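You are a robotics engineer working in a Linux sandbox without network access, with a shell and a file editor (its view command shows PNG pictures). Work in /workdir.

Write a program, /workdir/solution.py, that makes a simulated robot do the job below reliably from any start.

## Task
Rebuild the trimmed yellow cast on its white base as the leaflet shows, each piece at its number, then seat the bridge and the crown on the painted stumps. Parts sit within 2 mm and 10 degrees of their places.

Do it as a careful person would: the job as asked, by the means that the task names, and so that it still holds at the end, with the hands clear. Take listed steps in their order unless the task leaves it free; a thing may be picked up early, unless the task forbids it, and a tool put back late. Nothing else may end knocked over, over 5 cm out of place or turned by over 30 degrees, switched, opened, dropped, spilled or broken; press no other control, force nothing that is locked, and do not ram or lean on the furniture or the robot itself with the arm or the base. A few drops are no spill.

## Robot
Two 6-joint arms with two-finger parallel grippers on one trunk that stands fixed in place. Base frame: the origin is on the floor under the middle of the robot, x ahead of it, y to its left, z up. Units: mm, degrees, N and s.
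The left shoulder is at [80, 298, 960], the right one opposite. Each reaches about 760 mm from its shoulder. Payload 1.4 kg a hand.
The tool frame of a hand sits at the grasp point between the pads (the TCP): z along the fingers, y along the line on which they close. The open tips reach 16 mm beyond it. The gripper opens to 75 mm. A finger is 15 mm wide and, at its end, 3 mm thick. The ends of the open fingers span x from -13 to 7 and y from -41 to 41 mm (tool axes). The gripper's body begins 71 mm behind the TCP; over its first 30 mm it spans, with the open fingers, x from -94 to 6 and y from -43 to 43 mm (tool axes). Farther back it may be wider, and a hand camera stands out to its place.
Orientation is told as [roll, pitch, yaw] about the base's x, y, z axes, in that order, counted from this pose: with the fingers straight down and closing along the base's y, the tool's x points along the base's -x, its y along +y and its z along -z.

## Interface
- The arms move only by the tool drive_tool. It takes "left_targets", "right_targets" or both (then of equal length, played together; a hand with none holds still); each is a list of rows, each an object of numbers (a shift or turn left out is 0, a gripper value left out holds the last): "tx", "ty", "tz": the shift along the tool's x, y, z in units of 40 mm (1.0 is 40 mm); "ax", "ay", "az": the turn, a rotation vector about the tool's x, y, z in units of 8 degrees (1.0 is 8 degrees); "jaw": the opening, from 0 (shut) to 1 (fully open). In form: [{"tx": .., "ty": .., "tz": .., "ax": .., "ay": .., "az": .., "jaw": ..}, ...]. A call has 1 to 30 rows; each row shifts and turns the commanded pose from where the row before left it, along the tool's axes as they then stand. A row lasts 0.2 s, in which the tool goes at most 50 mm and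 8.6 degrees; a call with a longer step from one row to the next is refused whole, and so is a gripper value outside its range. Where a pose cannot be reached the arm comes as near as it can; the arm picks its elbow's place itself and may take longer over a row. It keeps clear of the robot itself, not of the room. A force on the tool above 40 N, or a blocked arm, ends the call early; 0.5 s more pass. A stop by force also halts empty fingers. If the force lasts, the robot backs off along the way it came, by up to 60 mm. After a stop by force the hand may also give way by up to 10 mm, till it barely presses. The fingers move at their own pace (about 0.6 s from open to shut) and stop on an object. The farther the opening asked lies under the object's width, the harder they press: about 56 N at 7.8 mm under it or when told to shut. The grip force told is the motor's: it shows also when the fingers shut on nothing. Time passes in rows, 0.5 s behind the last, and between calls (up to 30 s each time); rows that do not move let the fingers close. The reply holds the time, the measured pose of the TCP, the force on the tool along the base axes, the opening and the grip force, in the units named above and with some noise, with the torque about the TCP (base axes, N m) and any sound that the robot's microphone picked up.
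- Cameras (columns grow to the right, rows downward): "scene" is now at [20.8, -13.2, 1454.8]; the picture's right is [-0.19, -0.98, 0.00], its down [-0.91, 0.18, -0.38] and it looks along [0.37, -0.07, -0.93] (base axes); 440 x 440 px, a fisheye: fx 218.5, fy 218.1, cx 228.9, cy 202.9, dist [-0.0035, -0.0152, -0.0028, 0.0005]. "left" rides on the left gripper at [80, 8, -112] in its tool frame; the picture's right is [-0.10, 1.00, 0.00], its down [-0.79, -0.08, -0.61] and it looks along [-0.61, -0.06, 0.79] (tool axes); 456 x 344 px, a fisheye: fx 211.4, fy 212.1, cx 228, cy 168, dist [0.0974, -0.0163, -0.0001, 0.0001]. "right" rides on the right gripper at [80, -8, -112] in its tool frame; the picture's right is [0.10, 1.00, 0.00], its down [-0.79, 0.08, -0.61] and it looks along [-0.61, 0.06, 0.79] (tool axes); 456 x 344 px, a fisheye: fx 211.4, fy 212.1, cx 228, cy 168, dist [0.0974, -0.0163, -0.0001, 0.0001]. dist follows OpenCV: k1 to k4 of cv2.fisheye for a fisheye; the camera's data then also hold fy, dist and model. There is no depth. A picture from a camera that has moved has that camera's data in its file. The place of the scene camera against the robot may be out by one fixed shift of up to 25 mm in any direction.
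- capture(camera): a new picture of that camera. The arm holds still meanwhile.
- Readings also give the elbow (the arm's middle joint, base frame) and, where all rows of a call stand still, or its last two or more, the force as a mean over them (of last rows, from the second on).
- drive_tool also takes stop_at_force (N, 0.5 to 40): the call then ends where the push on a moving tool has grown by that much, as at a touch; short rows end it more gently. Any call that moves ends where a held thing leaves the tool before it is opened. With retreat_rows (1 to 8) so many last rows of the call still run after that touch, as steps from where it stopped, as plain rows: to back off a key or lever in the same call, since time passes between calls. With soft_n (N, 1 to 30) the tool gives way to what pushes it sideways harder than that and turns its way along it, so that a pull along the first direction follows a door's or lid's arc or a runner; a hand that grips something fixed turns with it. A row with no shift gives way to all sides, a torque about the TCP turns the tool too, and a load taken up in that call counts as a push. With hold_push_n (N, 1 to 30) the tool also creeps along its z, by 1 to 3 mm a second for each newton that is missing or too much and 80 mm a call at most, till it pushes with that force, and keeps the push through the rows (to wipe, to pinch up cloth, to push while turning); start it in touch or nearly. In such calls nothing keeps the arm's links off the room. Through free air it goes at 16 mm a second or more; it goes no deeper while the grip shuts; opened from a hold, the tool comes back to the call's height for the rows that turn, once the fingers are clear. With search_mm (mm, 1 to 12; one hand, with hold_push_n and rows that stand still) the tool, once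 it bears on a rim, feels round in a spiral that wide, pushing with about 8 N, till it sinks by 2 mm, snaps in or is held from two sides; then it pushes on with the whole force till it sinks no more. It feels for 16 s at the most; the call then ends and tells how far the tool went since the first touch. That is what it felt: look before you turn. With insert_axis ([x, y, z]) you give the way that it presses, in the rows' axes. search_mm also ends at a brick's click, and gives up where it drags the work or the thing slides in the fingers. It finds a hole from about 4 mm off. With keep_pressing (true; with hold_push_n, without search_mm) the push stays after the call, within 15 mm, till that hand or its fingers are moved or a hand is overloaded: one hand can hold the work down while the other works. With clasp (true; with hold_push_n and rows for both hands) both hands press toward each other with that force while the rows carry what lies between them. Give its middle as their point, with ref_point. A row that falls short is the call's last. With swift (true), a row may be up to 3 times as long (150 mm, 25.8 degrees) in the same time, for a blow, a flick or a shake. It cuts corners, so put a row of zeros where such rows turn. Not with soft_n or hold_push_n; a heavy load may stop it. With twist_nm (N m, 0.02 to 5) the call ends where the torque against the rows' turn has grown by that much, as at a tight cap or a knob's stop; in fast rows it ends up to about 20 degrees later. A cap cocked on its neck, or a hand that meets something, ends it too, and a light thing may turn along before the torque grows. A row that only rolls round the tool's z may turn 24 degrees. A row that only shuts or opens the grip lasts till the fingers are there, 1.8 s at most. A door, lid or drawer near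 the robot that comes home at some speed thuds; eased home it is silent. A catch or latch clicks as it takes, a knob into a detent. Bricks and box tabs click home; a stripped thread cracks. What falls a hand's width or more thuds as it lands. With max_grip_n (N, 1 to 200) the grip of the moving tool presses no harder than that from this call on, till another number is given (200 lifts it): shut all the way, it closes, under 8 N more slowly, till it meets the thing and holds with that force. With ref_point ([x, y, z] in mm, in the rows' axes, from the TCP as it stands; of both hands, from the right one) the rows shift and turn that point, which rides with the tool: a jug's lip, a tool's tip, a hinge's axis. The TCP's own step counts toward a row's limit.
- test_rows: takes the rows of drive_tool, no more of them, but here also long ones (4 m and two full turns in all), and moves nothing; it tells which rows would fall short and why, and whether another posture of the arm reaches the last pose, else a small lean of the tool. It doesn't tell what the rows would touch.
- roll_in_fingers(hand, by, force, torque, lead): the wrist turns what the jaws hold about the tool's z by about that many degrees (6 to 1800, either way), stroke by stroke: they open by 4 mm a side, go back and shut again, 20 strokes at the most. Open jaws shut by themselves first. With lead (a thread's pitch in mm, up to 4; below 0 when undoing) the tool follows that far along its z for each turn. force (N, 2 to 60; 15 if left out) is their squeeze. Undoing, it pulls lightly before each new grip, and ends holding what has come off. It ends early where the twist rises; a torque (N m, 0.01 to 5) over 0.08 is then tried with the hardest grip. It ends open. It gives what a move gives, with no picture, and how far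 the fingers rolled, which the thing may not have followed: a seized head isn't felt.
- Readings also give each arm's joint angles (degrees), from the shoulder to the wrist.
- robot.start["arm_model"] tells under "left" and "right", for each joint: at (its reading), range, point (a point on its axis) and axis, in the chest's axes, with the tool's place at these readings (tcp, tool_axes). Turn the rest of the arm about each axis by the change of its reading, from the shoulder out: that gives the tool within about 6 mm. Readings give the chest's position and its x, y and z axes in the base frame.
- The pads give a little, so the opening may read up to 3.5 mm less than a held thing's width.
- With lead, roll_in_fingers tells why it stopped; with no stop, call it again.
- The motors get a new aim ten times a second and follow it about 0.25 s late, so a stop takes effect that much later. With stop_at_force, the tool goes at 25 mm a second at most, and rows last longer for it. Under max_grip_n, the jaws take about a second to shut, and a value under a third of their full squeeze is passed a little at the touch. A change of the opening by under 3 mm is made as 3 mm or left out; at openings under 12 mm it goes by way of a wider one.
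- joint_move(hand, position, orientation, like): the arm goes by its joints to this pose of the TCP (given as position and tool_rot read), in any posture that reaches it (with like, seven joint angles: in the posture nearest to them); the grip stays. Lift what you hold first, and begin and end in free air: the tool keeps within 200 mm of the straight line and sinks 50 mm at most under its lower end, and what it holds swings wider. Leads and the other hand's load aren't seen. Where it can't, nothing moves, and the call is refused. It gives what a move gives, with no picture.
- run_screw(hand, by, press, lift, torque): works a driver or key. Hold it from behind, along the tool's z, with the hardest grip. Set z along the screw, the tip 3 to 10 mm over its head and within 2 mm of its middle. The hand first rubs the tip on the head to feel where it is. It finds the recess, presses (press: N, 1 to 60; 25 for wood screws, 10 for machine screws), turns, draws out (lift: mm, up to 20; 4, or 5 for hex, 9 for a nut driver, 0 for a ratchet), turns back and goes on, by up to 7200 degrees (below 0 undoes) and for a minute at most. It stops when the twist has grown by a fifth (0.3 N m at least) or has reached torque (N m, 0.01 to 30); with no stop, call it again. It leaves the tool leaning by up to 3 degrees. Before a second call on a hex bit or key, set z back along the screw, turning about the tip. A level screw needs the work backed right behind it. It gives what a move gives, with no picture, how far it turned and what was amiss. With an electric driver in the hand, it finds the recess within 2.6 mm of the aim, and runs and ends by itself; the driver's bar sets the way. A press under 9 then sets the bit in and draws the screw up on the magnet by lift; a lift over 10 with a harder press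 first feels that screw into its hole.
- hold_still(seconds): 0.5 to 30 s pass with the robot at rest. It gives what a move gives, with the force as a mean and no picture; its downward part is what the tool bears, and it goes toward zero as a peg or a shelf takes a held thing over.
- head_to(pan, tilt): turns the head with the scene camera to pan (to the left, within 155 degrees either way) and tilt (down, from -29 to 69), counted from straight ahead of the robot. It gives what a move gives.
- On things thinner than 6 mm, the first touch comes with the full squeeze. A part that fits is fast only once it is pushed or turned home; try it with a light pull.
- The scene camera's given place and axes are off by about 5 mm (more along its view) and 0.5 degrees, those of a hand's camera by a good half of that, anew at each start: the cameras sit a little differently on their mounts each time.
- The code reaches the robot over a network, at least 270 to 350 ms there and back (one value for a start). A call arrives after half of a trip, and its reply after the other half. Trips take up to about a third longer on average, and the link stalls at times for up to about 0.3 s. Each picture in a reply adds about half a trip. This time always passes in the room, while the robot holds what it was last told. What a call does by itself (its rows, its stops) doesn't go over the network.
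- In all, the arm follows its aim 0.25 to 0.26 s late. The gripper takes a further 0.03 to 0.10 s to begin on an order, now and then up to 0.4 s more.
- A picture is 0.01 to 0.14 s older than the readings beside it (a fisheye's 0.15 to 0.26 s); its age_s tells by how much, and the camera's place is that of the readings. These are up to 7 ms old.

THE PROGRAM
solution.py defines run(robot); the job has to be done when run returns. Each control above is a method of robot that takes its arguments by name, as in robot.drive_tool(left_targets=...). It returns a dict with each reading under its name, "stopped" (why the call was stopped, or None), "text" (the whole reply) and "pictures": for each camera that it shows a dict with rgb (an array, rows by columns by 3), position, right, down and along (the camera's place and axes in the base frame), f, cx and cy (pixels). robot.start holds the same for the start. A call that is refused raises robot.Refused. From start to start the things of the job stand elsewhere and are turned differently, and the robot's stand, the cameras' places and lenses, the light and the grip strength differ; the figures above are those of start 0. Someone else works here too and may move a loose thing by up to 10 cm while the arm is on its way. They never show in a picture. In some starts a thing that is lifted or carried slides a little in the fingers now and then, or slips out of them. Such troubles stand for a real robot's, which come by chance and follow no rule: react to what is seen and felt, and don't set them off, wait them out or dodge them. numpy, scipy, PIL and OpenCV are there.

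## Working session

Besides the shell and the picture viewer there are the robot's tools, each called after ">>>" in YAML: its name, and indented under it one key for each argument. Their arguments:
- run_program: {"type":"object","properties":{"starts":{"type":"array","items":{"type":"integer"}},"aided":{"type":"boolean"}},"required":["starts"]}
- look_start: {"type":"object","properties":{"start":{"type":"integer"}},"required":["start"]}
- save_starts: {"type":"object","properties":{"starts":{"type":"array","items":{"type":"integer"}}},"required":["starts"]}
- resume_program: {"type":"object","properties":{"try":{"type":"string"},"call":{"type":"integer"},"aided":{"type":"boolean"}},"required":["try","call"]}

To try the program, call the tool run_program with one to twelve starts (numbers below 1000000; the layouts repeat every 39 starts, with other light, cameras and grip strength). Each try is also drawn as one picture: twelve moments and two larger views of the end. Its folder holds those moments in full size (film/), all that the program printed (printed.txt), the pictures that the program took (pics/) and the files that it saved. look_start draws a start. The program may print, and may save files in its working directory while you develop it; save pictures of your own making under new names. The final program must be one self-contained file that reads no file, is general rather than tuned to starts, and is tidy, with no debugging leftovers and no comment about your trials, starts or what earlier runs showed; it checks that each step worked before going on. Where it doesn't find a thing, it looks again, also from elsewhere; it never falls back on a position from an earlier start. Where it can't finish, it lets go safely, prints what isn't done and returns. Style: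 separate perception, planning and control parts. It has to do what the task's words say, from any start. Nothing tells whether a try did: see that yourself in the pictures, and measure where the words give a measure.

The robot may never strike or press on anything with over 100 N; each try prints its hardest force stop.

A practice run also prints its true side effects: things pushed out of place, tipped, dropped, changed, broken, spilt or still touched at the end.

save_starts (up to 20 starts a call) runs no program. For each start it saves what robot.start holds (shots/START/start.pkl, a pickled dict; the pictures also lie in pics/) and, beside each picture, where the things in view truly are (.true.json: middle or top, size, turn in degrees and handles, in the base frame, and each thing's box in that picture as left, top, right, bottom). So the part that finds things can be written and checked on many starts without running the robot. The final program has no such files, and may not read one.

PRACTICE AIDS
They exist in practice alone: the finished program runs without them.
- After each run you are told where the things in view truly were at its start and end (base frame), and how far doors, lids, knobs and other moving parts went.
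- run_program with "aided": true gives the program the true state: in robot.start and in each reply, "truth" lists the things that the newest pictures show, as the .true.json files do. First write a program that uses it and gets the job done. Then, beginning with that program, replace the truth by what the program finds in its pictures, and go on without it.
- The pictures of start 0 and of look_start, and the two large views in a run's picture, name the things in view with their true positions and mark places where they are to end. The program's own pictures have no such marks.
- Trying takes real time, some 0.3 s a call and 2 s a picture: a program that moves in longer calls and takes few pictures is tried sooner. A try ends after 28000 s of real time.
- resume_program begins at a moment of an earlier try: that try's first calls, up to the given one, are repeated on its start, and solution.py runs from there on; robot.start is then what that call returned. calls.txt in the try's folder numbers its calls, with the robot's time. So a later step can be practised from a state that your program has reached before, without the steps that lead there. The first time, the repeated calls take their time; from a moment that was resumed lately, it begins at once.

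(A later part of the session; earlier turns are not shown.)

```bash
cd /workdir && wc -l src/*.py && ls runs | tail -15 && cat src/75_handling.py
```

```text
   182 src/00_geometry.py
    83 src/10_kinematics.py
   253 src/20_models.py
   269 src/30_tracking.py
    99 src/35_finding.py
    91 src/40_calibration.py
   361 src/45_survey.py
    78 src/47_following.py
   118 src/50_room.py
    99 src/55_routes.py
   436 src/57_grips.py
   210 src/60_arm.py
   284 src/70_job.py
   448 src/75_handling.py
   167 src/80_run.py
  3178 total
058_start86
058_start90
058_start91
058_start93
059_start91
060_start91
061_start80
061_start82
061_start83
061_start84
061_start87
061_start88
061_start89
061_start92
062_start80


# ======================================================================================
# Control: picking parts up, putting them down and seating them.
# ======================================================================================

@dataclass
class Hold:
    """A part in a hand: the grip that was meant, its pose in the tool's frame, and the opening that was read on it."""
    arm: Arm
    find: Find
    grip: Grips
    pose: np.ndarray
    opening: float
    doubt: float

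    @property
    def part(self):
        return self.find.part

    @property
    def square_pose(self):
        return squared(self.pose, self.grip.poses)

    @property
    def load(self):
        return apply(self.pose, self.part.hull)

    @property
    def foot(self):
        """The middle of the part's lower end, in the tool's frame."""
        return apply(self.pose, (0, 0, -self.part.foot))

    def tool_for(self, pose):
        return pose @ inverse(self.pose)


class Aim:
    """How far a held part's foot may truly be from where it is seen, given where it came to bear.

    Places are in the seat's frame, with z the height over being home. The sight of the foot errs
    mostly along the line of sight, and a little to the near side; a landing beside the hole tells
    by how much, unless it is on a neighbour. Now and then the part has also slid unseen.
    """

    def __init__(self, hold, seated, sight):
        part = hold.part
        self.entry, self.window = part.entry, 1.0 if part.foot else 0.75
        points = np.vstack([part.shape.points, apply(inverse(hold.pose), finger_points(hold.opening + 1))])
        perches = landing_heights(part, seated, points, level_grid((0, 0), 10, 0.5, 0)) - part.entry
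        self.perches = perches, ndimage.maximum_filter(perches, 5)
        random, count = np.random.default_rng(0), 12000
        errors = random.normal(size=(count, 1)) * hold.doubt * sight + random.normal(size=(count, 3)) * (0.5, 0.5, 0.4)
        kind = random.random((count, 1))
        slides = random.normal((0, 0, -1.5), (1.2, 0.6, 2.0), (count, 3))
        self.errors = 1.3 * sight + errors * np.where(kind < 0.2, 2.0, 1.0) + slides * (kind > 0.9)
        self.belief = np.ones(count) / count
        self.lead, self.landings, self.hollow = np.zeros(2), [], not part.foot

    @property
    def place(self):
        """Where the foot had best be seen as it meets the hole."""
        marks = np.arange(-6, 6.1, 0.2)
        chances = ndimage.gaussian_filter(np.histogram2d(*-self.errors[:, :2].T, marks, weights=self.belief)[0], 3)
        cell = np.unravel_index(chances.argmax(), chances.shape)
        return np.r_[marks[list(cell)] + 0.1, self.entry - self.belief @ self.errors[:, 2]]

    def weigh(self, seen):
        """The belief after the foot was seen to bear somewhere."""
        true = seen + self.errors
        over = np.exp(-(np.linalg.norm(true[:, :2], axis=1) / (self.window + 0.15)) ** 4)
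        height = true[:, 2] - self.entry
        perch, most = (ndimage.map_coordinates(perches, (true[:, :2].T + 10) / 0.5, order=1, mode="nearest") for perches in self.perches)
        on_top = np.exp(-2 * (height - perch) ** 2) / 2.5 + np.exp(-2 * (height - np.clip(height, 0, most)) ** 2) / (2.5 + 2 * most)
        sunk = ((height < 0) & (true[:, 2] > -0.8)) / (self.entry + 0.8)
        belief = self.belief * (over * (0.75 * sunk + 0.25 * on_top) + (1 - over) * (0.8 * on_top + 0.02 * sunk)
                                + 0.02 * (height > 0) + 1e-4)
        return belief / belief.sum()

    def height(self, seen):
        """How high over its home the part likely is."""
        return seen[2] + self.weigh(seen) @ self.errors[:, 2]

    def drop(self, seen):
        """The share of its entry by which a hollow part is lower than in all its landings; it cannot get so low but over its stump."""
        return (min(self.landings) - seen[2]) / self.entry if self.hollow and self.landings and abs(seen[1]) < 4 else 0.0

    def entered(self, seen):
        return self.height(seen) < self.entry - 1.0 or self.drop(seen) > 0.75

    def well_in(self, seen):
        """Whether the part is likely so far in that it can be let go."""
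        true = seen + self.errors
        inside = (np.linalg.norm(true[:, :2], axis=1) < self.window + 0.8) & (true[:, 2] < 0.65 * self.entry)
        return self.weigh(seen) @ inside > 0.65 or self.drop(seen) > 0.9

    def missed(self, seen, aimed):
        self.landings += [seen[2]] * int(self.drop(seen) <= 0.75)
        self.lead = np.clip(0.8 * self.lead + 0.3 * np.clip(aimed[:2] - seen[:2], -2, 2), -2, 2)
        self.belief = self.weigh(seen)


class Handler(Workplace):
    GRIP_FORCE = 25.0
    # The arms sag, so that the fingers meet a floor about this much higher than they are read to.
    USUAL_TOUCH = 1.7

    def __init__(self, robot):
        super().__init__(robot)
        self.hold = None
        self.cast_in_doubt = False
        self.offered = False

    def in_sight(self, find, camera):
        eye = camera[:3, 3]
        return find.floor is not None and self.room.hidden(lowest_seen(find.part, find.pose, find.floor, eye), eye, find.part) < 3

    def clear_view(self, arm, find, older=None):
        """A view of a loose part. Where something may be in the way, an older view serves, or else one from higher up."""
        for _ in range(3 * (not find.tied)):
            if self.in_sight(find, arm.calibration.camera(arm.joints)):
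                break
            if older is not None:
                return older
            arm.rise(15)
        return replace(self.view(arm, find.part), shaded=True)

    def sight(self, view, find, across, up, yaw=2.0, toppled=False):
        """Fits a loose part that may be off by those spreads, or even have toppled, to a view.

        Returns its find, and its pose as this very view has it. For a tied part that does not show, the base tells that.
        """
        frame = np.eye(4)
        if find.tied:
            frame, up = self.base_in(view, self.room.base, (find.part.shape, find.pose), 3.5) @ inverse(self.room.base), 0.5
            view = in_frame(view, frame)
            if not self.in_sight(find, view.camera):
                return find, frame @ find.pose
        view = self.with_cast(view)
        options = []
        for reach in (0, 3 + 2 * across, 18):
            patch = Patch(find.seen_in(view), find.part.material, middle_of(np.vstack(find.lumps())), reach)
            options.append(refit(find, [view], [patch], across, up, 0.4, 0.3 if find.part is CROWN else yaw))
            seen, fit = max(options, key=lambda item: item[0].score - 0.008 * np.sum((item[0].middle - find.middle) ** 2) / across ** 2)
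            if reach and seen.score > 0.8 and fit.support > 0.45:
                break
        shot(self.active, view, 'sight', [(find.part, fit.pose)], score=seen.score, support=fit.support, d=change_between(find.pose, fit.pose), guess=find, first=yaw>2) #DEV
        if seen.score < 0.55 or fit.support < (0.2 if seen.score > 0.8 else 0.35) or (toppled and lies_otherwise(seen, view)):
            self.room.lose(find.part, find.pose)
            raise Trouble("the %s is not where it was" % find.part.name)
        self.room.loose[find.part] = seen
        return seen, frame @ turned_to(fit.pose, seen.pose, find.part.middle)

    def tie(self, find):
        """Ties the find of a part on or by the base to it, in a view of both."""
        outward = unit((find.middle - self.room.base[:3, 3]) * [1, 1, 0]) * (not on_base(find.floor))
        view = self.close_view(find.middle, lambda d: -2 * d[..., 2] - d @ outward, find.part, (1e-3, 1e-3))
        return find if view is None else self.sight(view, replace(find, tied=True), 5, 0.5, 5.0)[0]

    def locate(self, part):
        find = self.room.loose.get(part) or self.seek(part)
        return self.tie(find) if find.floor is not None and on_base(find.floor) else find

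    def feel_floor(self, arm, find, tool, width):
        """Touches down beside a part with the open fingers, if there is room, to learn the height of what bears it."""
        if find.floor is None:
            return None
        drop = tip_heights(tool, width) - find.floor
        tool = lifted(tool, -drop)
        body, tips = self.room.clearance(lifted(tool, 4), width + play_on(find.floor), find.part)
        roomy = body > 11 and tips > 1 and arm.kinematics.margin(arm.calibration.joints_for(tool)) > 2
        if not ((roomy or drop < 3) and arm.lower(tool)):
            return None
        off = tip_heights(arm.tool, width) - find.floor + 0.3
        if off > 8:
            self.room.lose(find.part, find.pose)
            raise Trouble("the fingers do not get down beside the %s" % find.part.name)
        return off

    def pick(self, find, arm, grip):
        """Takes a part with a grip and lifts it clear."""
        part, rise = find.part, hover_rise(find.pose @ grip.poses, find.part, find.pose)
        if not on_base(find.floor):
            hidden = not self.in_sight(find, lifted(find.pose @ grip.poses, rise) @ arm.calibration.mount)
            find = self.tie(find) if hidden and self.room.from_rim(find.middle) < 35 else replace(find, tied=False)
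        arm.jaw = (grip.widths + play_on(find.floor)) / FULL_OPENING
        self.travel(arm, arm.calibration.joints_for(lifted(find.pose @ grip.poses, rise)))
        arm.reset_command()
        view = self.clear_view(arm, find)
        planned, (find, pose) = find, self.sight(view, find, 5, 2.5, 5.0)
        if np.any(np.greater(separation(planned.pose, find.pose), (12, 15))):
            raise Trouble("the %s has been moved" % part.name)
        floor = -np.inf if find.floor is None else find.floor

        def goal():
            tool = pose @ grip.poses
            tool = turned_to(tool, arm.tool, PAD_MIDDLE) if separation(tool, arm.tool)[1] < 3.5 else tool
            return lifted(tool, max(0, floor + 0.6 - tip_heights(tool, grip.widths)))

        for _ in range(3):
            arm.slide(lifted(goal(), rise - 10))
            view = self.clear_view(arm, find, view)
            _, pose = self.sight(view, find, 2.5, 2.0)
            if np.linalg.norm(arm.miss(goal(), PAD_MIDDLE)[:2]) < 1 + play_on(find.floor) / 7:
                break
        off = self.feel_floor(arm, find, goal(), grip.widths)
        floor += self.USUAL_TOUCH if off is None else off
        # The crown is too small to show its own height.
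        spreads = (2.5, 2.0) if off is None and part is not CROWN else (1.5, 0.6)
        if not find.tied:
            find = find.on_floor(floor, pose, view.camera[:3, 3])
            view = self.clear_view(arm, find, view)
            find, pose = self.sight(view, find, 3, spreads[1] - 0.1)
        arm.slide(goal(), 5)
        closing = unit(arm.tool[:3, 1] * [1, 1, 0])
        axes = np.array([closing, np.cross(closing, (0, 0, 1)), (0, 0, 1)])
        allowed = np.array([2.0, 1.4, 1.2] if part in PIECES and lean(find.pose) < 1 else [2.0, 1.2, 0.8])
        for tries in range(9):
            view = self.clear_view(arm, find, view)
            _, pose = self.sight(view, find, *spreads)
            miss = arm.miss(goal(), PAD_MIDDLE)
            excess = np.abs(axes @ miss[:3] / allowed).max()
            if excess < 1 + 0.15 * tries or tries == 8:
                break
            arm.nudge(miss, PAD_MIDDLE, (1, 1, 1.5, 0.25, 0.25, 0.25))
        if excess > 2.2:
            raise Trouble("the fingers do not get to the %s" % part.name)
        before = arm.tool #DEV
        self.room.lose(part, find.pose)
        self.cast_in_doubt |= on_base(find.floor)
        self.missed = find
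        for force, rows, excess in ((5.0, 7, 5.0), (self.GRIP_FORCE, 3, 4.0 if grip.rough else 1.5)):
            light = arm.opening #DEV
            arm.set_fingers(0, rows, max_grip_n=force)
            if not (2 if grip.rough else grip.widths - 2.7) < arm.opening < grip.widths + excess:
                say('miss', part.name, 'w', round(grip.widths, 1), light, arm.opening, force) #DEV
                raise Trouble("the fingers do not hold the %s as meant" % part.name)
        say('pick', part.name, arm.hand, 'R' * grip.rough, 'tilt', round(np.degrees(np.arcsin(arm.tool[2, 0]))), 'T' * find.tied, 'off', off and round(off, 1), 'tries', tries, (axes@miss[:3]).round(1), 'w', round(grip.widths, 1), light, arm.opening, 'F', arm.reply[arm.hand + '_grip_force'], 'sc %.2f' % find.score, 'sank', fmt(change_between(before, arm.tool))[:3]) #DEV
        self.missed = None
        self.hold = Hold(arm, find, grip, squared(inverse(arm.tool) @ pose, grip.poses), arm.opening, 2.5 if off is None else 1.2)
        arm.rise(13, 4)
        arm.rise(24 - 10 * (not find.racked))
        self.hold.pose = self.watch_hold(self.view(arm))

    def watch_hold(self, view, cast=None):
        """Checks the held part in a view. Returns its pose in the tool's frame."""
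        hold = self.hold
        if hold.arm.opening < hold.opening - 3.5:
            raise Trouble("the %s has left the fingers" % hold.part.name)
        if hold.grip.rough:
            return hold.pose
        bodies = [] if cast is None else [(cast_shape(tuple(self.room.seated)), cast)]
        local = in_frame(replace(view, shaded=True), hold.arm.tool, bodies)
        fit, score, slid = track_held(local, hold.part, hold.pose, -hold.arm.tool[2, :3])
        shot(hold.arm, view, 'held', [(hold.part, hold.arm.tool @ fit.pose)], cast=cast, seated=list(self.room.seated), score=score, support=fit.support, held=hold.pose, d=change_between(hold.pose, fit.pose)) #DEV
        if slid:
            say('slid', fmt(change_between(hold.pose, fit.pose))) #DEV
            hold.pose, hold.doubt = fit.pose, 2.5
        return fit.pose

    def let_go(self, play):
        """Eases the grip off so that nothing is flung, opens the fingers by some play, and draws them up."""
        hold, self.hold = self.hold, None
        hold.arm.relax()
        hold.arm.set_fingers(0, 5, max_grip_n=2)
        note(kind='eased', was=hold.opening, now=hold.arm.opening, force=hold.arm.reply[hold.arm.hand + '_grip_force']) #DEV
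        hold.arm.set_fingers(hold.opening + 2.5, 4)
        hold.arm.set_fingers(hold.opening + 1 + play, max_grip_n=self.GRIP_FORCE)
        hold.arm.rise(hover_rise(hold.arm.tool, hold.part, hold.arm.tool @ hold.pose))

    def put_down(self, pose):
        """Sets the held part on the bench at a pose, and takes the hand's weight off it before letting go."""
        hold, arm = self.hold, self.hold.arm
        rest, pose = pose, poised(hold.part, pose)
        self.travel(arm, arm.calibration.joints_for(lifted(hold.tool_for(pose), 28)), hold.load)
        arm.reset_command()
        self.watch_hold(self.view(arm))
        hold.pose = hold.square_pose
        arm.slide(lifted(hold.tool_for(pose), 7))
        if not arm.lower(hold.tool_for(shift(*(arm.tool @ hold.pose - pose)[:2, 3], 0) @ pose)):
            raise Trouble("the %s does not meet the bench" % hold.part.name)
        point = hold.load[apply(arm.tool, hold.load)[:, 2].argmin()]
        free = lifted(turned_to(arm.tool, hold.tool_for(pose), point), 1.3)
        for tries in range(6):
            miss = arm.miss(free, point)
            if abs(miss[2]) < 0.9 + 0.1 * tries and np.linalg.norm(miss[3:5]) < 0.6 + 0.1 * tries:
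                break
            arm.nudge(miss, point, (0.1, 0.1, 1, 1, 1, 0.1))
        reached = arm.tool @ hold.pose
        say('put', round(lean(pose)), pose[2, :2].round(1), tries, fmt(change_between(pose, arm.tool @ hold.pose)), miss[2].round(1)) #DEV
        self.let_go(PICK_PLAY - 2)
        self.room.lose(hold.part, reached)
        if any(rest[2, :3] @ other[2, :3] > 0.9999 for other in hold.part.rests):
            self.check_rest(arm, Find(hold.part, rest).moved_to(reached))

    def check_rest(self, arm, find):
        """Makes sure that a part stays as it was put down. Porcelain may tumble on the spot, which shows only from the sides."""
        seen = None if find.part in PIECES else self.examine([find.part], find.middle)
        tumbled = seen is not None and seen.pose[2, :3] @ find.pose[2, :3] < 0.85
        self.room.loose[find.part] = seen if tumbled else find
        self.room.map_heights()
        if find.part in PIECES:
            self.sight(self.clear_view(arm, find), find, 3, 2.5, 5.0, toppled=True)

    def base_in(self, view, guess, body, play):
        """The base's pose as a view has it, in which one more body may hide it."""
        fit = follow_base(in_frame(view, np.eye(4), [body]), guess, self.room.seated, play)
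        note(kind='base', support=fit.support, evidence=fit.evidence, d=change_between(guess, fit.pose)) #DEV
        if fit.support < 0.5:
            shot(self.active, view, 'lost', [], cast=guess, seated=list(self.room.seated), support=fit.support) #DEV
            raise BaseMoved("the base is not where it was")
        return fit.pose

    def watch_seat(self, base, play=2.5):
        """Looks at the held part and the base. Returns the base's pose as this view has it, and the part's in the tool."""
        hold, view = self.hold, self.view(self.hold.arm)
        base = self.base_in(view, base, (hold.part.shape, hold.arm.tool @ hold.pose), play)
        return base, self.watch_hold(view, base)

    def approach_seat(self, beside):
        """Brings the held part to just over a place beside its seat. Returns what watch_seat does."""
        hold, arm, part = self.hold, self.hold.arm, self.hold.part
        hover = Planner.SEAT_HOVER + part.foot - part.seat[2, 3]
        over = self.room.base @ part.seat @ shift(*beside, hover)
        self.travel(arm, arm.calibration.joints_for(hold.tool_for(over)), hold.load)
        arm.reset_command()
        base, held = self.watch_seat(self.room.base, 4.0)
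        if separation(base, self.room.base)[0] > 6:
            self.room.base = shift(*base[:2, 3], BENCH + BASE_HEIGHT) @ turn("z", heading(base))
        for height in (part.entry + 13, part.entry + 4):
            for _ in range(3):
                before, goal = hold.pose, part.seat @ shift(*beside, height)
                arm.slide(base @ goal @ inverse(held), 6)
                base, held = self.watch_seat(base)
                miss = arm.miss(base @ goal @ inverse(held), hold.foot)
                if np.linalg.norm(miss[:2]) < 3 and np.linalg.norm(miss[3:]) < 2.5 and hold.pose is before:
                    break
        return base, held

    def insert(self):
        """Offers the held part to its seat: touches it down beside that, pecks it in and presses it home."""
        hold, arm, part = self.hold, self.hold.arm, self.hold.part
        beside = landing_beside(part, self.room.seated)
        base, held = self.approach_seat(beside)
        self.offered = True

        def seen():
            return apply(inverse(base @ part.seat) @ arm.tool @ held, (0, 0, -part.foot)) + [0, 0, part.foot]

        sight = unit((inverse(base @ part.seat) @ arm.tool)[:3, :3] @ (hold.foot - arm.calibration.mount[:3, 3]))
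        aim, aimed, bearing, pose = Aim(hold, self.room.seated, sight), np.r_[beside, part.entry], False, hold.pose
        line = '' #DEV
        first = base
        for _ in range(12):
            if np.any(np.greater(separation(first, base), 5)):
                break
            arm.peck(arm.miss(base @ part.seat @ shift(*aimed + [*aim.lead, 0]) @ inverse(held), hold.foot), hold.foot, bearing)
            base, held = self.watch_seat(base)
            if hold.pose is not pose:
                aim, pose = Aim(hold, self.room.seated, sight), hold.pose
            bearing = True
            line += ' %s' % seen().round(1) #DEV
            if np.linalg.norm(seen()[:2]) > 12:
                break
            if aim.entered(seen()):
                for force in (6, 11, 16):
                    before = seen()[2]
                    arm.press(force, hold.foot)
                    base, held = self.watch_seat(base)
                    line += ' P%s' % seen().round(1) #DEV
                    if force > 6 and (aim.height(seen()) < 0.8 or before - seen()[2] < 0.4):
                        break
                if aim.well_in(seen()):
                    say('in', line, 'aim', aim.place.round(1), 'h %.1f' % aim.height(seen()), fmt(to_twist(inverse(base @ part.seat) @ arm.tool @ held))[3:]) #DEV
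                    return self.let_go(RELEASE_PLAY - 1)
                aim.missed(seen(), seen())
                arm.relax()
                arm.rise(aim.place[2] + 3 - seen()[2], 4)
                base, held = self.watch_seat(base)
                bearing = False
            else:
                aim.missed(seen(), aimed)
            aimed = aim.place
        say('out', line) #DEV
        raise Stuck("the %s does not go in" % part.name)

    def side_view(self, part, others=()):
        """A near, low view of a part's seat in which the base shows well, from another side than the other views."""
        room, seat = self.room, self.room.base @ part.seat
        point, others = apply(seat, (0, 0, 4)), list(others)
        for _ in range(3):
            sides = [unit(view.camera[:3, 3] - point) for view in others]
            view = self.close_view(point, lambda d: 2 * np.abs(d[..., 2] - 0.5) + 0.7 * np.maximum(0.7 + d @ seat[:3, 1], 0)
                                   + 3 * np.maximum(-0.55 - d @ seat[:3, 0], 0) * (part in PIECES[1:])
                                   + sum(2 * np.maximum(d @ side - 0.5, 0) for side in sides), None, (1e-3, 1e-3))
            if view is None:
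                raise Trouble("no arm can look at the seat of the %s" % part.name)
            with contextlib.suppress(BaseMoved):
                self.base_in(view, room.base, (part.shape, seat), 3.5)
                return view
            others.append(view)
        raise BaseMoved("the base is not where it was")

    def push_home(self, part):
        """Presses on top of a part in its seat with the shut fingers."""
        room, corners = self.room, part.shape.corners
        top = np.r_[0, 0, corners[np.linalg.norm(corners[:, :2], axis=1) < 6, 2].max()]
        tools = upright_tool(*(a.ravel() for a in np.meshgrid(np.arange(0, 360, 15), np.arange(-40, 21, 8))))
        points = np.c_[np.clip(-40 * tools[:, 2, 0], -5, 6), np.zeros(len(tools)), np.full(len(tools), 16.0)]
        tools[:, :3, 3] = apply(room.base @ part.seat, top) - np.einsum("nij,nj->ni", tools[:, :3, :3], points)
        costs = reach_costs([arm.calibration for arm in self.arms], tools, (0, 25)) + 2 * (1 + tools[:, 2, 2])
        add_crowding(room, part, costs, tools, np.zeros(len(tools)), -0.5, 2.5)
        index, best = np.unravel_index(costs.argmin(), costs.shape)
        if not np.isfinite(costs[index, best]):
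            raise Trouble("no hand can press on the %s" % part.name)
        arm, tool, base = self.arms[index], inverse(room.base) @ tools[best], room.base
        arm.jaw = 0.0
        self.travel(arm, arm.calibration.joints_for(lifted(base @ tool, 25)))
        arm.reset_command()
        for height in (12, 7):
            base = follow_base(self.view(arm), base, set_in_order(room.seated + [part]), 3).pose
            arm.slide(lifted(base @ tool, height))
        if arm.lower(base @ tool):
            arm.press(12, points[best], 0.6)
            arm.relax()
        arm.rise(25)

    def check_seat(self, part):
        """Makes sure that a part sits right, pressing it home if it is high; else it counts as loose again."""
        room, views, pushes = self.room, [], 0
        while True:
            views.append(self.side_view(part, views))
            offset, score = fit_seated(views, room.base, part, room.seated)
            shot(self.active, views[-1], 'check', [(part, room.base @ part.seat @ offset)], cast=room.base, seated=list(room.seated), score=score, d=to_twist(offset)) #DEV
            say('check', fmt(to_twist(offset))[2:], round(score, 2)) #DEV
            if (plainly_right(part, offset, score) or (len(views) > 1 and sits_right(offset, score))
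                    or (pushes and sits_right(offset, score, 1.8, least=0.75))):
                room.seated = set_in_order(room.seated + [part])
                return
            if len(views) > 1:
                if not sits_right(offset, score, part.entry - 1, 15, 0.68) or pushes == 2:
                    break
                self.push_home(part)
                views, pushes = [], pushes + 1
        room.seated = [other for other in room.seated if other is not part]
        room.lose(part, room.base @ part.seat)
        if sits_right(offset, score, np.inf, 180):
            room.loose[part] = Find(part, room.base @ part.seat @ offset, floor=None, tied=True)
```

```bash
cd /workdir && cp -r src dev/src_062 && cat src/60_arm.py && cat src/80_run.py
```

```text
# ======================================================================================
# Control: one arm.
# ======================================================================================

class Arm:
    """Moves an arm along paths of joints, making up for their softness, friction and play."""

    STIFFNESS = np.array([80, 80, 80, 10, 10, 10.0])
    LAG = np.array([0.30, 0.72, 0.62, 0.55, 0.42, 0.40])
    SAG = np.array([0.0, 0.12, 0.08, -0.03, 0.0, 0.0])
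    PLAY = np.array([0.24, 0.0, 0.0, 0.0, 0.05, 0.04])
    LEAST_STEP = np.array([0.18, 0.35, 0.40, 0.40, 0.32, 0.22])
    SCATTER = np.array([0.16, 0.17, 0.22, 0.17, 0.14, 0.12])

    def __init__(self, robot, hand):
        self.robot, self.hand = robot, hand
        self.calibration = Calibration(hand)
        self.kinematics = self.calibration.kinematics
        self.jaw = 1.0
        self.joints = None
        self.discords = []
        self._read(robot.start)
        self.command = self.kinematics.forward(self.motors)

    def _read(self, reply, passed=()):
        """Takes the motors' angles; the joints trail them through their play."""
        axes = Rotation.from_euler("xyz", reply[self.hand + "_tool_rot"], degrees=True).as_matrix()
        self.motors = self.kinematics.solve(make_pose(axes @ FINGERS_DOWN[:3, :3], reply[self.hand + "_position"]))
        joints = self.motors if self.joints is None else self.joints
        for command in passed:
            joints = np.clip(joints, command - self.LAG - self.PLAY, command + self.LAG + self.PLAY)
        self.joints = np.clip(joints, self.motors - self.PLAY, self.motors + self.PLAY)
        self.opening = reply[self.hand + "_width"]
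        self.reply = reply

    @property
    def tool(self):
        return self.calibration.tool(self.joints)

    @property
    def relaxed(self):
        """The command under which no joint is pulled from where it is."""
        return self.motors - self.SAG

    def reset_command(self):
        """Makes the commanded pose known again, by commanding the pose that is read."""
        command = self.kinematics.forward(self.relaxed)
        angles = Rotation.from_matrix(command[:3, :3] @ FINGERS_DOWN[:3, :3]).as_euler("xyz", degrees=True)
        try:
            self._read(self.robot.joint_move(hand=self.hand, position=command[:3, 3].tolist(), orientation=angles.tolist()))
        except self.robot.Refused:
            say('REFUSED', self.motors.round()) #DEV
            if np.abs(self.kinematics.solve(self.command) - self.motors).max() < 2:
                return
        self.command = command

    def look(self):
        """Takes a picture. Its camera's place, less its steady offset from the readings, tells where the arm has settled."""
        picture = Picture(self.robot.capture(camera=self.hand)["pictures"][self.hand], self.calibration.white)
        tool = picture.camera @ inverse(self.calibration.nominal_mount)
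        self.discords.append((self.kinematics.forward(self.motors) - tool)[:3, 3])
        motors = self.kinematics.solve(shift(*np.median(self.discords[-15:], 0)) @ tool)
        self.motors, self.joints = motors, np.clip(self.joints, motors - self.PLAY, motors + self.PLAY)
        picture.joints, picture.opening = self.joints, self.opening
        picture.camera = self.calibration.camera(self.joints)
        return picture

    def send(self, commands, **options):
        """Plays commanded joints, a row each, or more where the step is too long."""
        poses = [self.command]
        for pose in self.kinematics.forward(self.kinematics.limited(np.asarray(commands), 3)):
            count = int(np.max(np.divide(separation(poses[-1], pose), (48, 8.2)))) + 1
            poses += [between(poses[-1], pose, (k + 1) / count) for k in range(count)]
        for first in range(0, len(poses) - 1, 30):
            batch, rows = poses[first:first + 31], []
            for last, pose in zip(batch, batch[1:]):
                twist = to_twist(inverse(last) @ pose)
                steps = np.r_[twist[:3] / 40, np.degrees(twist[3:]) / 8].tolist()
                rows.append(dict(zip(("tx", "ty", "tz", "ax", "ay", "az"), steps), jaw=self.jaw))
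            was = self.motors #DEV
            reply = self.robot.drive_tool(**{self.hand + "_targets": rows}, **options)
            self._read(reply, () if reply["stopped"] else self.kinematics.solve(np.array(batch)))
            self.command = batch[-1]
            note(kind='send', hand=self.hand, by=sys._getframe(1).f_code.co_name, was=was, now=self.motors, commands=self.kinematics.solve(np.array(batch))) #DEV
            if 'short' in reply['text']: say('SHORT', reply['text'][reply['text'].index('short')-60:][:160]) #DEV
            if reply["stopped"]:
                self.reset_command()
                kind = Blocked if "blocked" in reply["stopped"] else Trouble
                raise kind("the %s arm was stopped: %s" % (self.hand, reply["stopped"]))

    def led(self, path):
        """The commands that draw the joints along a path, and the one that lets them rest at its end."""
        steps = np.diff(np.vstack([self.joints, path]), axis=0)
        share = np.abs(steps).max(1, keepdims=True) / (np.abs(steps).max(1).sum() + 1e-9)
        ways = np.tanh((steps / (share + 1e-9) / 0.2) ** 3)
        ends = path[-1] + self.PLAY * ways[-1] + (self.motors - self.joints) * (1 - np.abs(ways[-1]))
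        return list(path + (self.LAG + self.PLAY) * ways + (self.motors - self.joints) * (1 - np.abs(ways)) - self.SAG), ends - self.SAG

    def paced(self, waypoints, speed):
        """Rows along straight stretches of joints, starting and ending gently; speed is in mm a row."""
        corners = np.vstack([self.joints, waypoints])
        fine = np.vstack([np.linspace(a, b, 12, endpoint=False) for a, b in zip(corners, corners[1:])] + [corners[-1:]])
        poses = self.kinematics.forward(fine)
        moves = np.linalg.norm(np.diff(poses[:, :3, 3], axis=0), axis=1)
        turns = Rotation.from_matrix(poses[1:, :3, :3] @ poses[:-1, :3, :3].transpose(0, 2, 1)).magnitude()
        way = np.r_[0, np.cumsum(np.maximum(moves / speed, np.degrees(turns) / min(7.0, speed / 3)) + 1e-9)]
        count = int(np.ceil(way[-1])) + 2
        pace = np.minimum(1, np.minimum(np.arange(1, count + 1), np.arange(count, 0, -1)) / 3)
        marks = np.cumsum(pace) / pace.sum() * way[-1]
        return np.array([np.interp(marks, way, column) for column in fine.T]).T

    def glide(self, waypoints, speed=38, rest=1):
        if np.abs(self.kinematics.solve(self.command) - self.motors).max() > 7:
            self.reset_command()
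        commands, end = self.led(self.paced(np.atleast_2d(waypoints), speed))
        self.send(commands + commands[-1:] + [end] * rest)

    def line_to(self, pose):
        return self.calibration.joints_for(np.array([between(self.tool, pose, f) for f in np.linspace(0, 1, 7)[1:]]))

    def slide(self, pose, speed=8):
        """Moves the tool straight to a pose, as far as the joints allow."""
        self.glide(self.kinematics.limited(self.line_to(pose)), speed)

    def rise(self, height, speed=7):
        self.slide(shift(0, 0, height) @ self.tool, speed)

    def relax(self):
        self.send([self.relaxed])

    def lower(self, pose):
        """Lowers the tool gently to about a pose, until it bears on something. Returns whether it does."""
        self.slide(shift(0, 0, -2) @ pose, 4)
        while self.tool[2, 3] > pose[2, 3] - 12:
            height = self.tool[2, 3]
            self.slide(make_pose(pose[:3, :3], (*pose[:2, 3], height - 5)), 4)
            note(kind='lower',z=height-pose[2,3],moved=height-self.tool[2,3]) #DEV
            if height - self.tool[2, 3] < 1.8:
                return True
        return False

    def set_fingers(self, opening, rows=3, **options):
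        self.jaw = float(np.clip(opening / FULL_OPENING, 0, 1))
        self.send([self.kinematics.solve(self.command)] * rows, **options)

    def jacobian(self, point):
        return self.kinematics.jacobian(self.joints + self.calibration.offsets(self.joints), point)

    def load(self, force, point):
        """What to add to a command so that a point of the tool pushes down with a force (N)."""
        return np.degrees(np.degrees(self.jacobian(point)[2]) / 1000 * -force / self.STIFFNESS)

    def miss(self, pose, point):
        """The shift (mm) and the turn (degrees) that a point of the tool lacks to be at a pose."""
        change = change_between(self.tool @ shift(*point), pose @ shift(*point))
        return np.r_[change[:3], np.degrees(change[3:])]

    def small_step(self, change, point, weights, moving=(0, 0, 0, 0, 0, 0)):
        """The joints' step that best gives a point of the tool a small shift (mm) and turn (degrees).

        A joint either sticks or slips by some tenths of a degree, so only those move that help,
        besides those that are moving anyway. The first joint has too much play to be of use.
        """
        jacobian, wanted = np.asarray(weights)[:, None] * self.jacobian(point), np.asarray(weights) * change
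        best = (np.inf, np.zeros(6))
        for chosen in itertools.product((False,), *[(False, True)] * 5):
            chosen = np.logical_or(chosen, moving)
            columns, step = jacobian[:, chosen], np.zeros(6)
            step[chosen] = np.linalg.solve(columns.T @ columns + 0.05 * np.eye(chosen.sum()), columns.T @ wanted)
            doubt = np.hypot(0.7 * self.SCATTER, np.maximum(self.LEAST_STEP - np.abs(step), 0)) * (chosen & ~np.array(moving, bool))
            spread = jacobian * doubt * np.array([1, 1, 0 if any(moving) else 1, 1, 1, 1])[:, None]
            cost = ((wanted - jacobian @ step) ** 2).sum() + (spread ** 2).sum()
            if cost < best[0]:
                best = (cost, step)
        return best[1]

    def stepped(self, step):
        """The commands that draw the joints by a small step, and that let them rest there."""
        way = np.sign(step)
        rest = np.where(way == 0, self.motors, self.joints + step + self.PLAY * way) - self.SAG
        return rest + self.LAG * way, rest

    def nudge(self, change, point, weights):
        """One small step toward a shift and a turn of a point of the tool."""
        drawn, rest = self.stepped(self.small_step(change, point, weights))
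        self.send([(self.relaxed + drawn) / 2] + [drawn] * 3 + [rest])

    def peck(self, change, point, bearing):
        """Moves a point of the tool over a surface and sets it down with a light push; the shoulder does the lifting."""
        shoulder = np.eye(6)[1]
        step = self.small_step(change, point, (1, 1, 3, 0.25, 0.25, 0.25), shoulder)
        up = shoulder / self.jacobian(point)[2, 1]
        lead = np.sign(up) * self.LAG
        drawn, rest = self.stepped(step * (1 - shoulder))
        landing = rest + step * shoulder - lead
        rows = [self.relaxed + 2 * up + lead] * 2 if bearing else []
        high = step * shoulder + 2 * up + lead if bearing else 0
        self.send(rows + [drawn + high] * 2 + [rest + high] + [landing - 1.5 * up] * 2
                  + [landing + self.load(force, point) for force in (1.5, 3, 3, 3)])

    def press(self, force, point, shake=1.0):
        """Pushes down at a point of the tool, and shakes the wrist a little so that nothing jams."""
        load = self.load(force, point)
        pushing = self.relaxed + load * min(1, 7.5 / np.abs(load).max())
        sways = [(0, 0, 0, *shake * size * np.array([np.cos(a), np.sin(a), np.cos(2 * a)]))
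                 for a, size in zip(np.arange(8) * np.pi / 2, (1, 1, 1, 1, 0.7, 0.7, 0.4, 0.4))]
        with contextlib.suppress(Blocked):
            self.send([(self.relaxed + pushing) / 2, pushing] + [pushing + sway for sway in sways] + [pushing])


# ======================================================================================
# The job.
# ======================================================================================

class Job(Handler):
    def recover(self, trouble):
        """Draws the working hand clear after a step that went wrong, with its part if it still has it."""
        print("Trouble:", trouble)
        say(); budget() #DEV
        arm, hold = self.active, self.hold
        if arm is not None:
            arm.reset_command()
            if hold is not None and arm.opening < hold.opening - 3.5:
                self.hold = None
                self.room.lose(hold.part, arm.tool @ hold.pose)
            if self.hold is None and 3 < arm.opening < 45 and arm.jaw == 0:
                arm.set_fingers(arm.opening + 1.7, 4)
                arm.set_fingers(arm.opening + RELEASE_PLAY)
            lowest = apply(arm.tool, PAD_CORNERS if self.hold is None else hold.load)[:, 2].min()
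            over_cast = self.room.from_rim(arm.tool[:3, 3]) < 25
            floor, self.cast_in_doubt = BENCH + (BASE_HEIGHT + 33 if over_cast else 48), self.cast_in_doubt or over_cast
            if lowest < floor - 3:
                arm.rise(floor - lowest)
        if isinstance(trouble, BaseMoved):
            self.find_cast()
            self.room.map_heights()

    def persist(self, step, rounds, failure):
        """Takes a step until it works, drawing clear after each trouble."""
        trouble = None
        for _ in range(rounds):
            try:
                if trouble is not None:
                    self.recover(trouble)
                return step(trouble)
            except Hopeless:
                raise
            except (Trouble, self.robot.Refused) as error:
                trouble = error
        raise Hopeless("%s (%s)" % (failure, trouble))

    def get_ready(self):
        """Finds the base and the leaflet, calibrates the arms and finds the parts."""
        def find_base_and_arms(_):
            if self.active is not None:
                self.park(self.active)
            self.overview()
            self.calibrate()

        def find_parts(_):
            self.survey()
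            self.find_parts()

        self.persist(find_base_and_arms, 4, "the base is not found")
        self.persist(find_parts, 3, "the bench cannot be surveyed")

    def planner(self, part, *options):
        return Planner(part, self.room, [arm.calibration for arm in self.arms], *options)

    def carry_on(self, planner, must_stage):
        """Takes the held part to its seat, or to the bench for another grip."""
        hold, self.offered = self.hold, False
        state = self.arms.index(hold.arm), hold.square_pose, hold.opening + 1, hold.arm.tool[:3, 3]
        try:
            stage = planner.dropping_place(*state) if hold.grip.rough else planner.destination(*state, must_stage)
        except NoGrip:
            if not planner.give:
                raise
            stage = planner.dropping_place(*state)
        if stage is None:
            self.insert()
        else:
            planner.staged.append(stage)
            self.put_down(stage)

    def place(self, part):
        """Takes a part to its seat, changing the grip on the way or beginning again as often as need be.

        It is left for later if one of the parts before it turns out to be missing.
        """
        shunned, staged, failed, give, tried = [], [], [], 0.0, None

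        def attempt(trouble):
            nonlocal give, tried
            if isinstance(trouble, NoGrip):
                give = min(give + 0.7, 2.8)
                if self.hold is None and part in self.room.loose:
                    self.look_around(self.room.loose[part].middle)
            elif not isinstance(trouble, BaseMoved):
                failed.append(self.hold)
            stuck = isinstance(trouble, Stuck) or sum(hold is self.hold for hold in failed) > 1
            for _ in range(7):
                if self.offered and self.hold is None:
                    self.check_seat(part)
                    self.offered = False
                    if part not in self.room.seated:
                        raise Trouble("the %s does not sit right" % part.name)
                elif self.cast_in_doubt and self.hold is None:
                    self.review()
                if self.hold is None and self.missing()[:1] != [part]:
                    return
                find = None if self.hold else self.locate(part)
                if find and tried and np.all(np.less(separation(find.pose, tried.pose), (12, 20))):
                    shunned.append(shunned[-1])
                planner = self.planner(part, shunned, staged, give)
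                if find:
                    index, grip = planner.first_grip(find)
                    shunned.append((index, grip.poses))
                    tried = find
                    self.pick(find, self.arms[index], grip)
                self.carry_on(planner, stuck and not find)
            raise Trouble("no grip on the %s has led to its seat" % part.name)

        self.persist(attempt, 20, "the %s is not seated" % part.name)

    def missing(self):
        return [part for part in PARTS if part not in self.room.seated]

    def review(self, _=None):
        """Looks over the cast from up to three sides, and checks anew the parts that are in doubt."""
        room = self.room
        for group in ((PIECES[1], PIECES[0], PIECES[2], BRIDGE), (PIECES[3], PIECES[4]), (PIECES[5], PIECES[6], CROWN)):
            parts = set_in_order(set(group) & set(room.seated))
            view = self.side_view(group[0]) if parts else None
            for part in parts:
                offset, score = fit_seated([view], room.base, part, room.seated)
                say('review', part.name[:5], fmt(to_twist(offset))[2], round(score, 2)) if not plainly_right(part, offset, score) else 0 #DEV
                if not plainly_right(part, offset, score):
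                    self.check_seat(part)
        self.cast_in_doubt = False

    def assemble(self):
        """Seats the parts in their order, and looks over the cast when its pieces are in and when all is."""
        for _ in range(3 * len(PARTS)):
            part = self.missing()[0]
            self.place(part)
            checkpoint(str(PARTS.index(part) + 1), self) if part in self.room.seated else 0 #DEV
            if not self.missing() or (part in PIECES and self.missing()[0] not in PIECES):
                self.persist(self.review, 3, "the cast cannot be looked over")
            if not self.missing():
                return
        raise Hopeless("the parts do not stay in place")

    def leave(self, _=None):
        """Puts down what is still held, and parks the arm."""
        if self.hold is not None:
            hold, planner = self.hold, self.planner(self.hold.part, [], [], 2.8)
            self.put_down(planner.dropping_place(self.arms.index(hold.arm), hold.square_pose, hold.opening + 1, hold.arm.tool[:3, 3]))
        if self.active is not None:
            self.park(self.active)


def run(robot):
    job = Job(robot)
    try:
        job.get_ready()
        job.assemble()
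    except Hopeless as trouble:
        print("Given up:", trouble)
    try:
        job.persist(job.leave, 3, "the arm cannot be parked")
    except Hopeless as trouble:
        print("Given up:", trouble)
    missing = [part.name for part in job.missing()]
    print("Not in place: " + ", ".join(missing) if missing else "The cast is rebuilt, with the bridge and the crown on it.")
```

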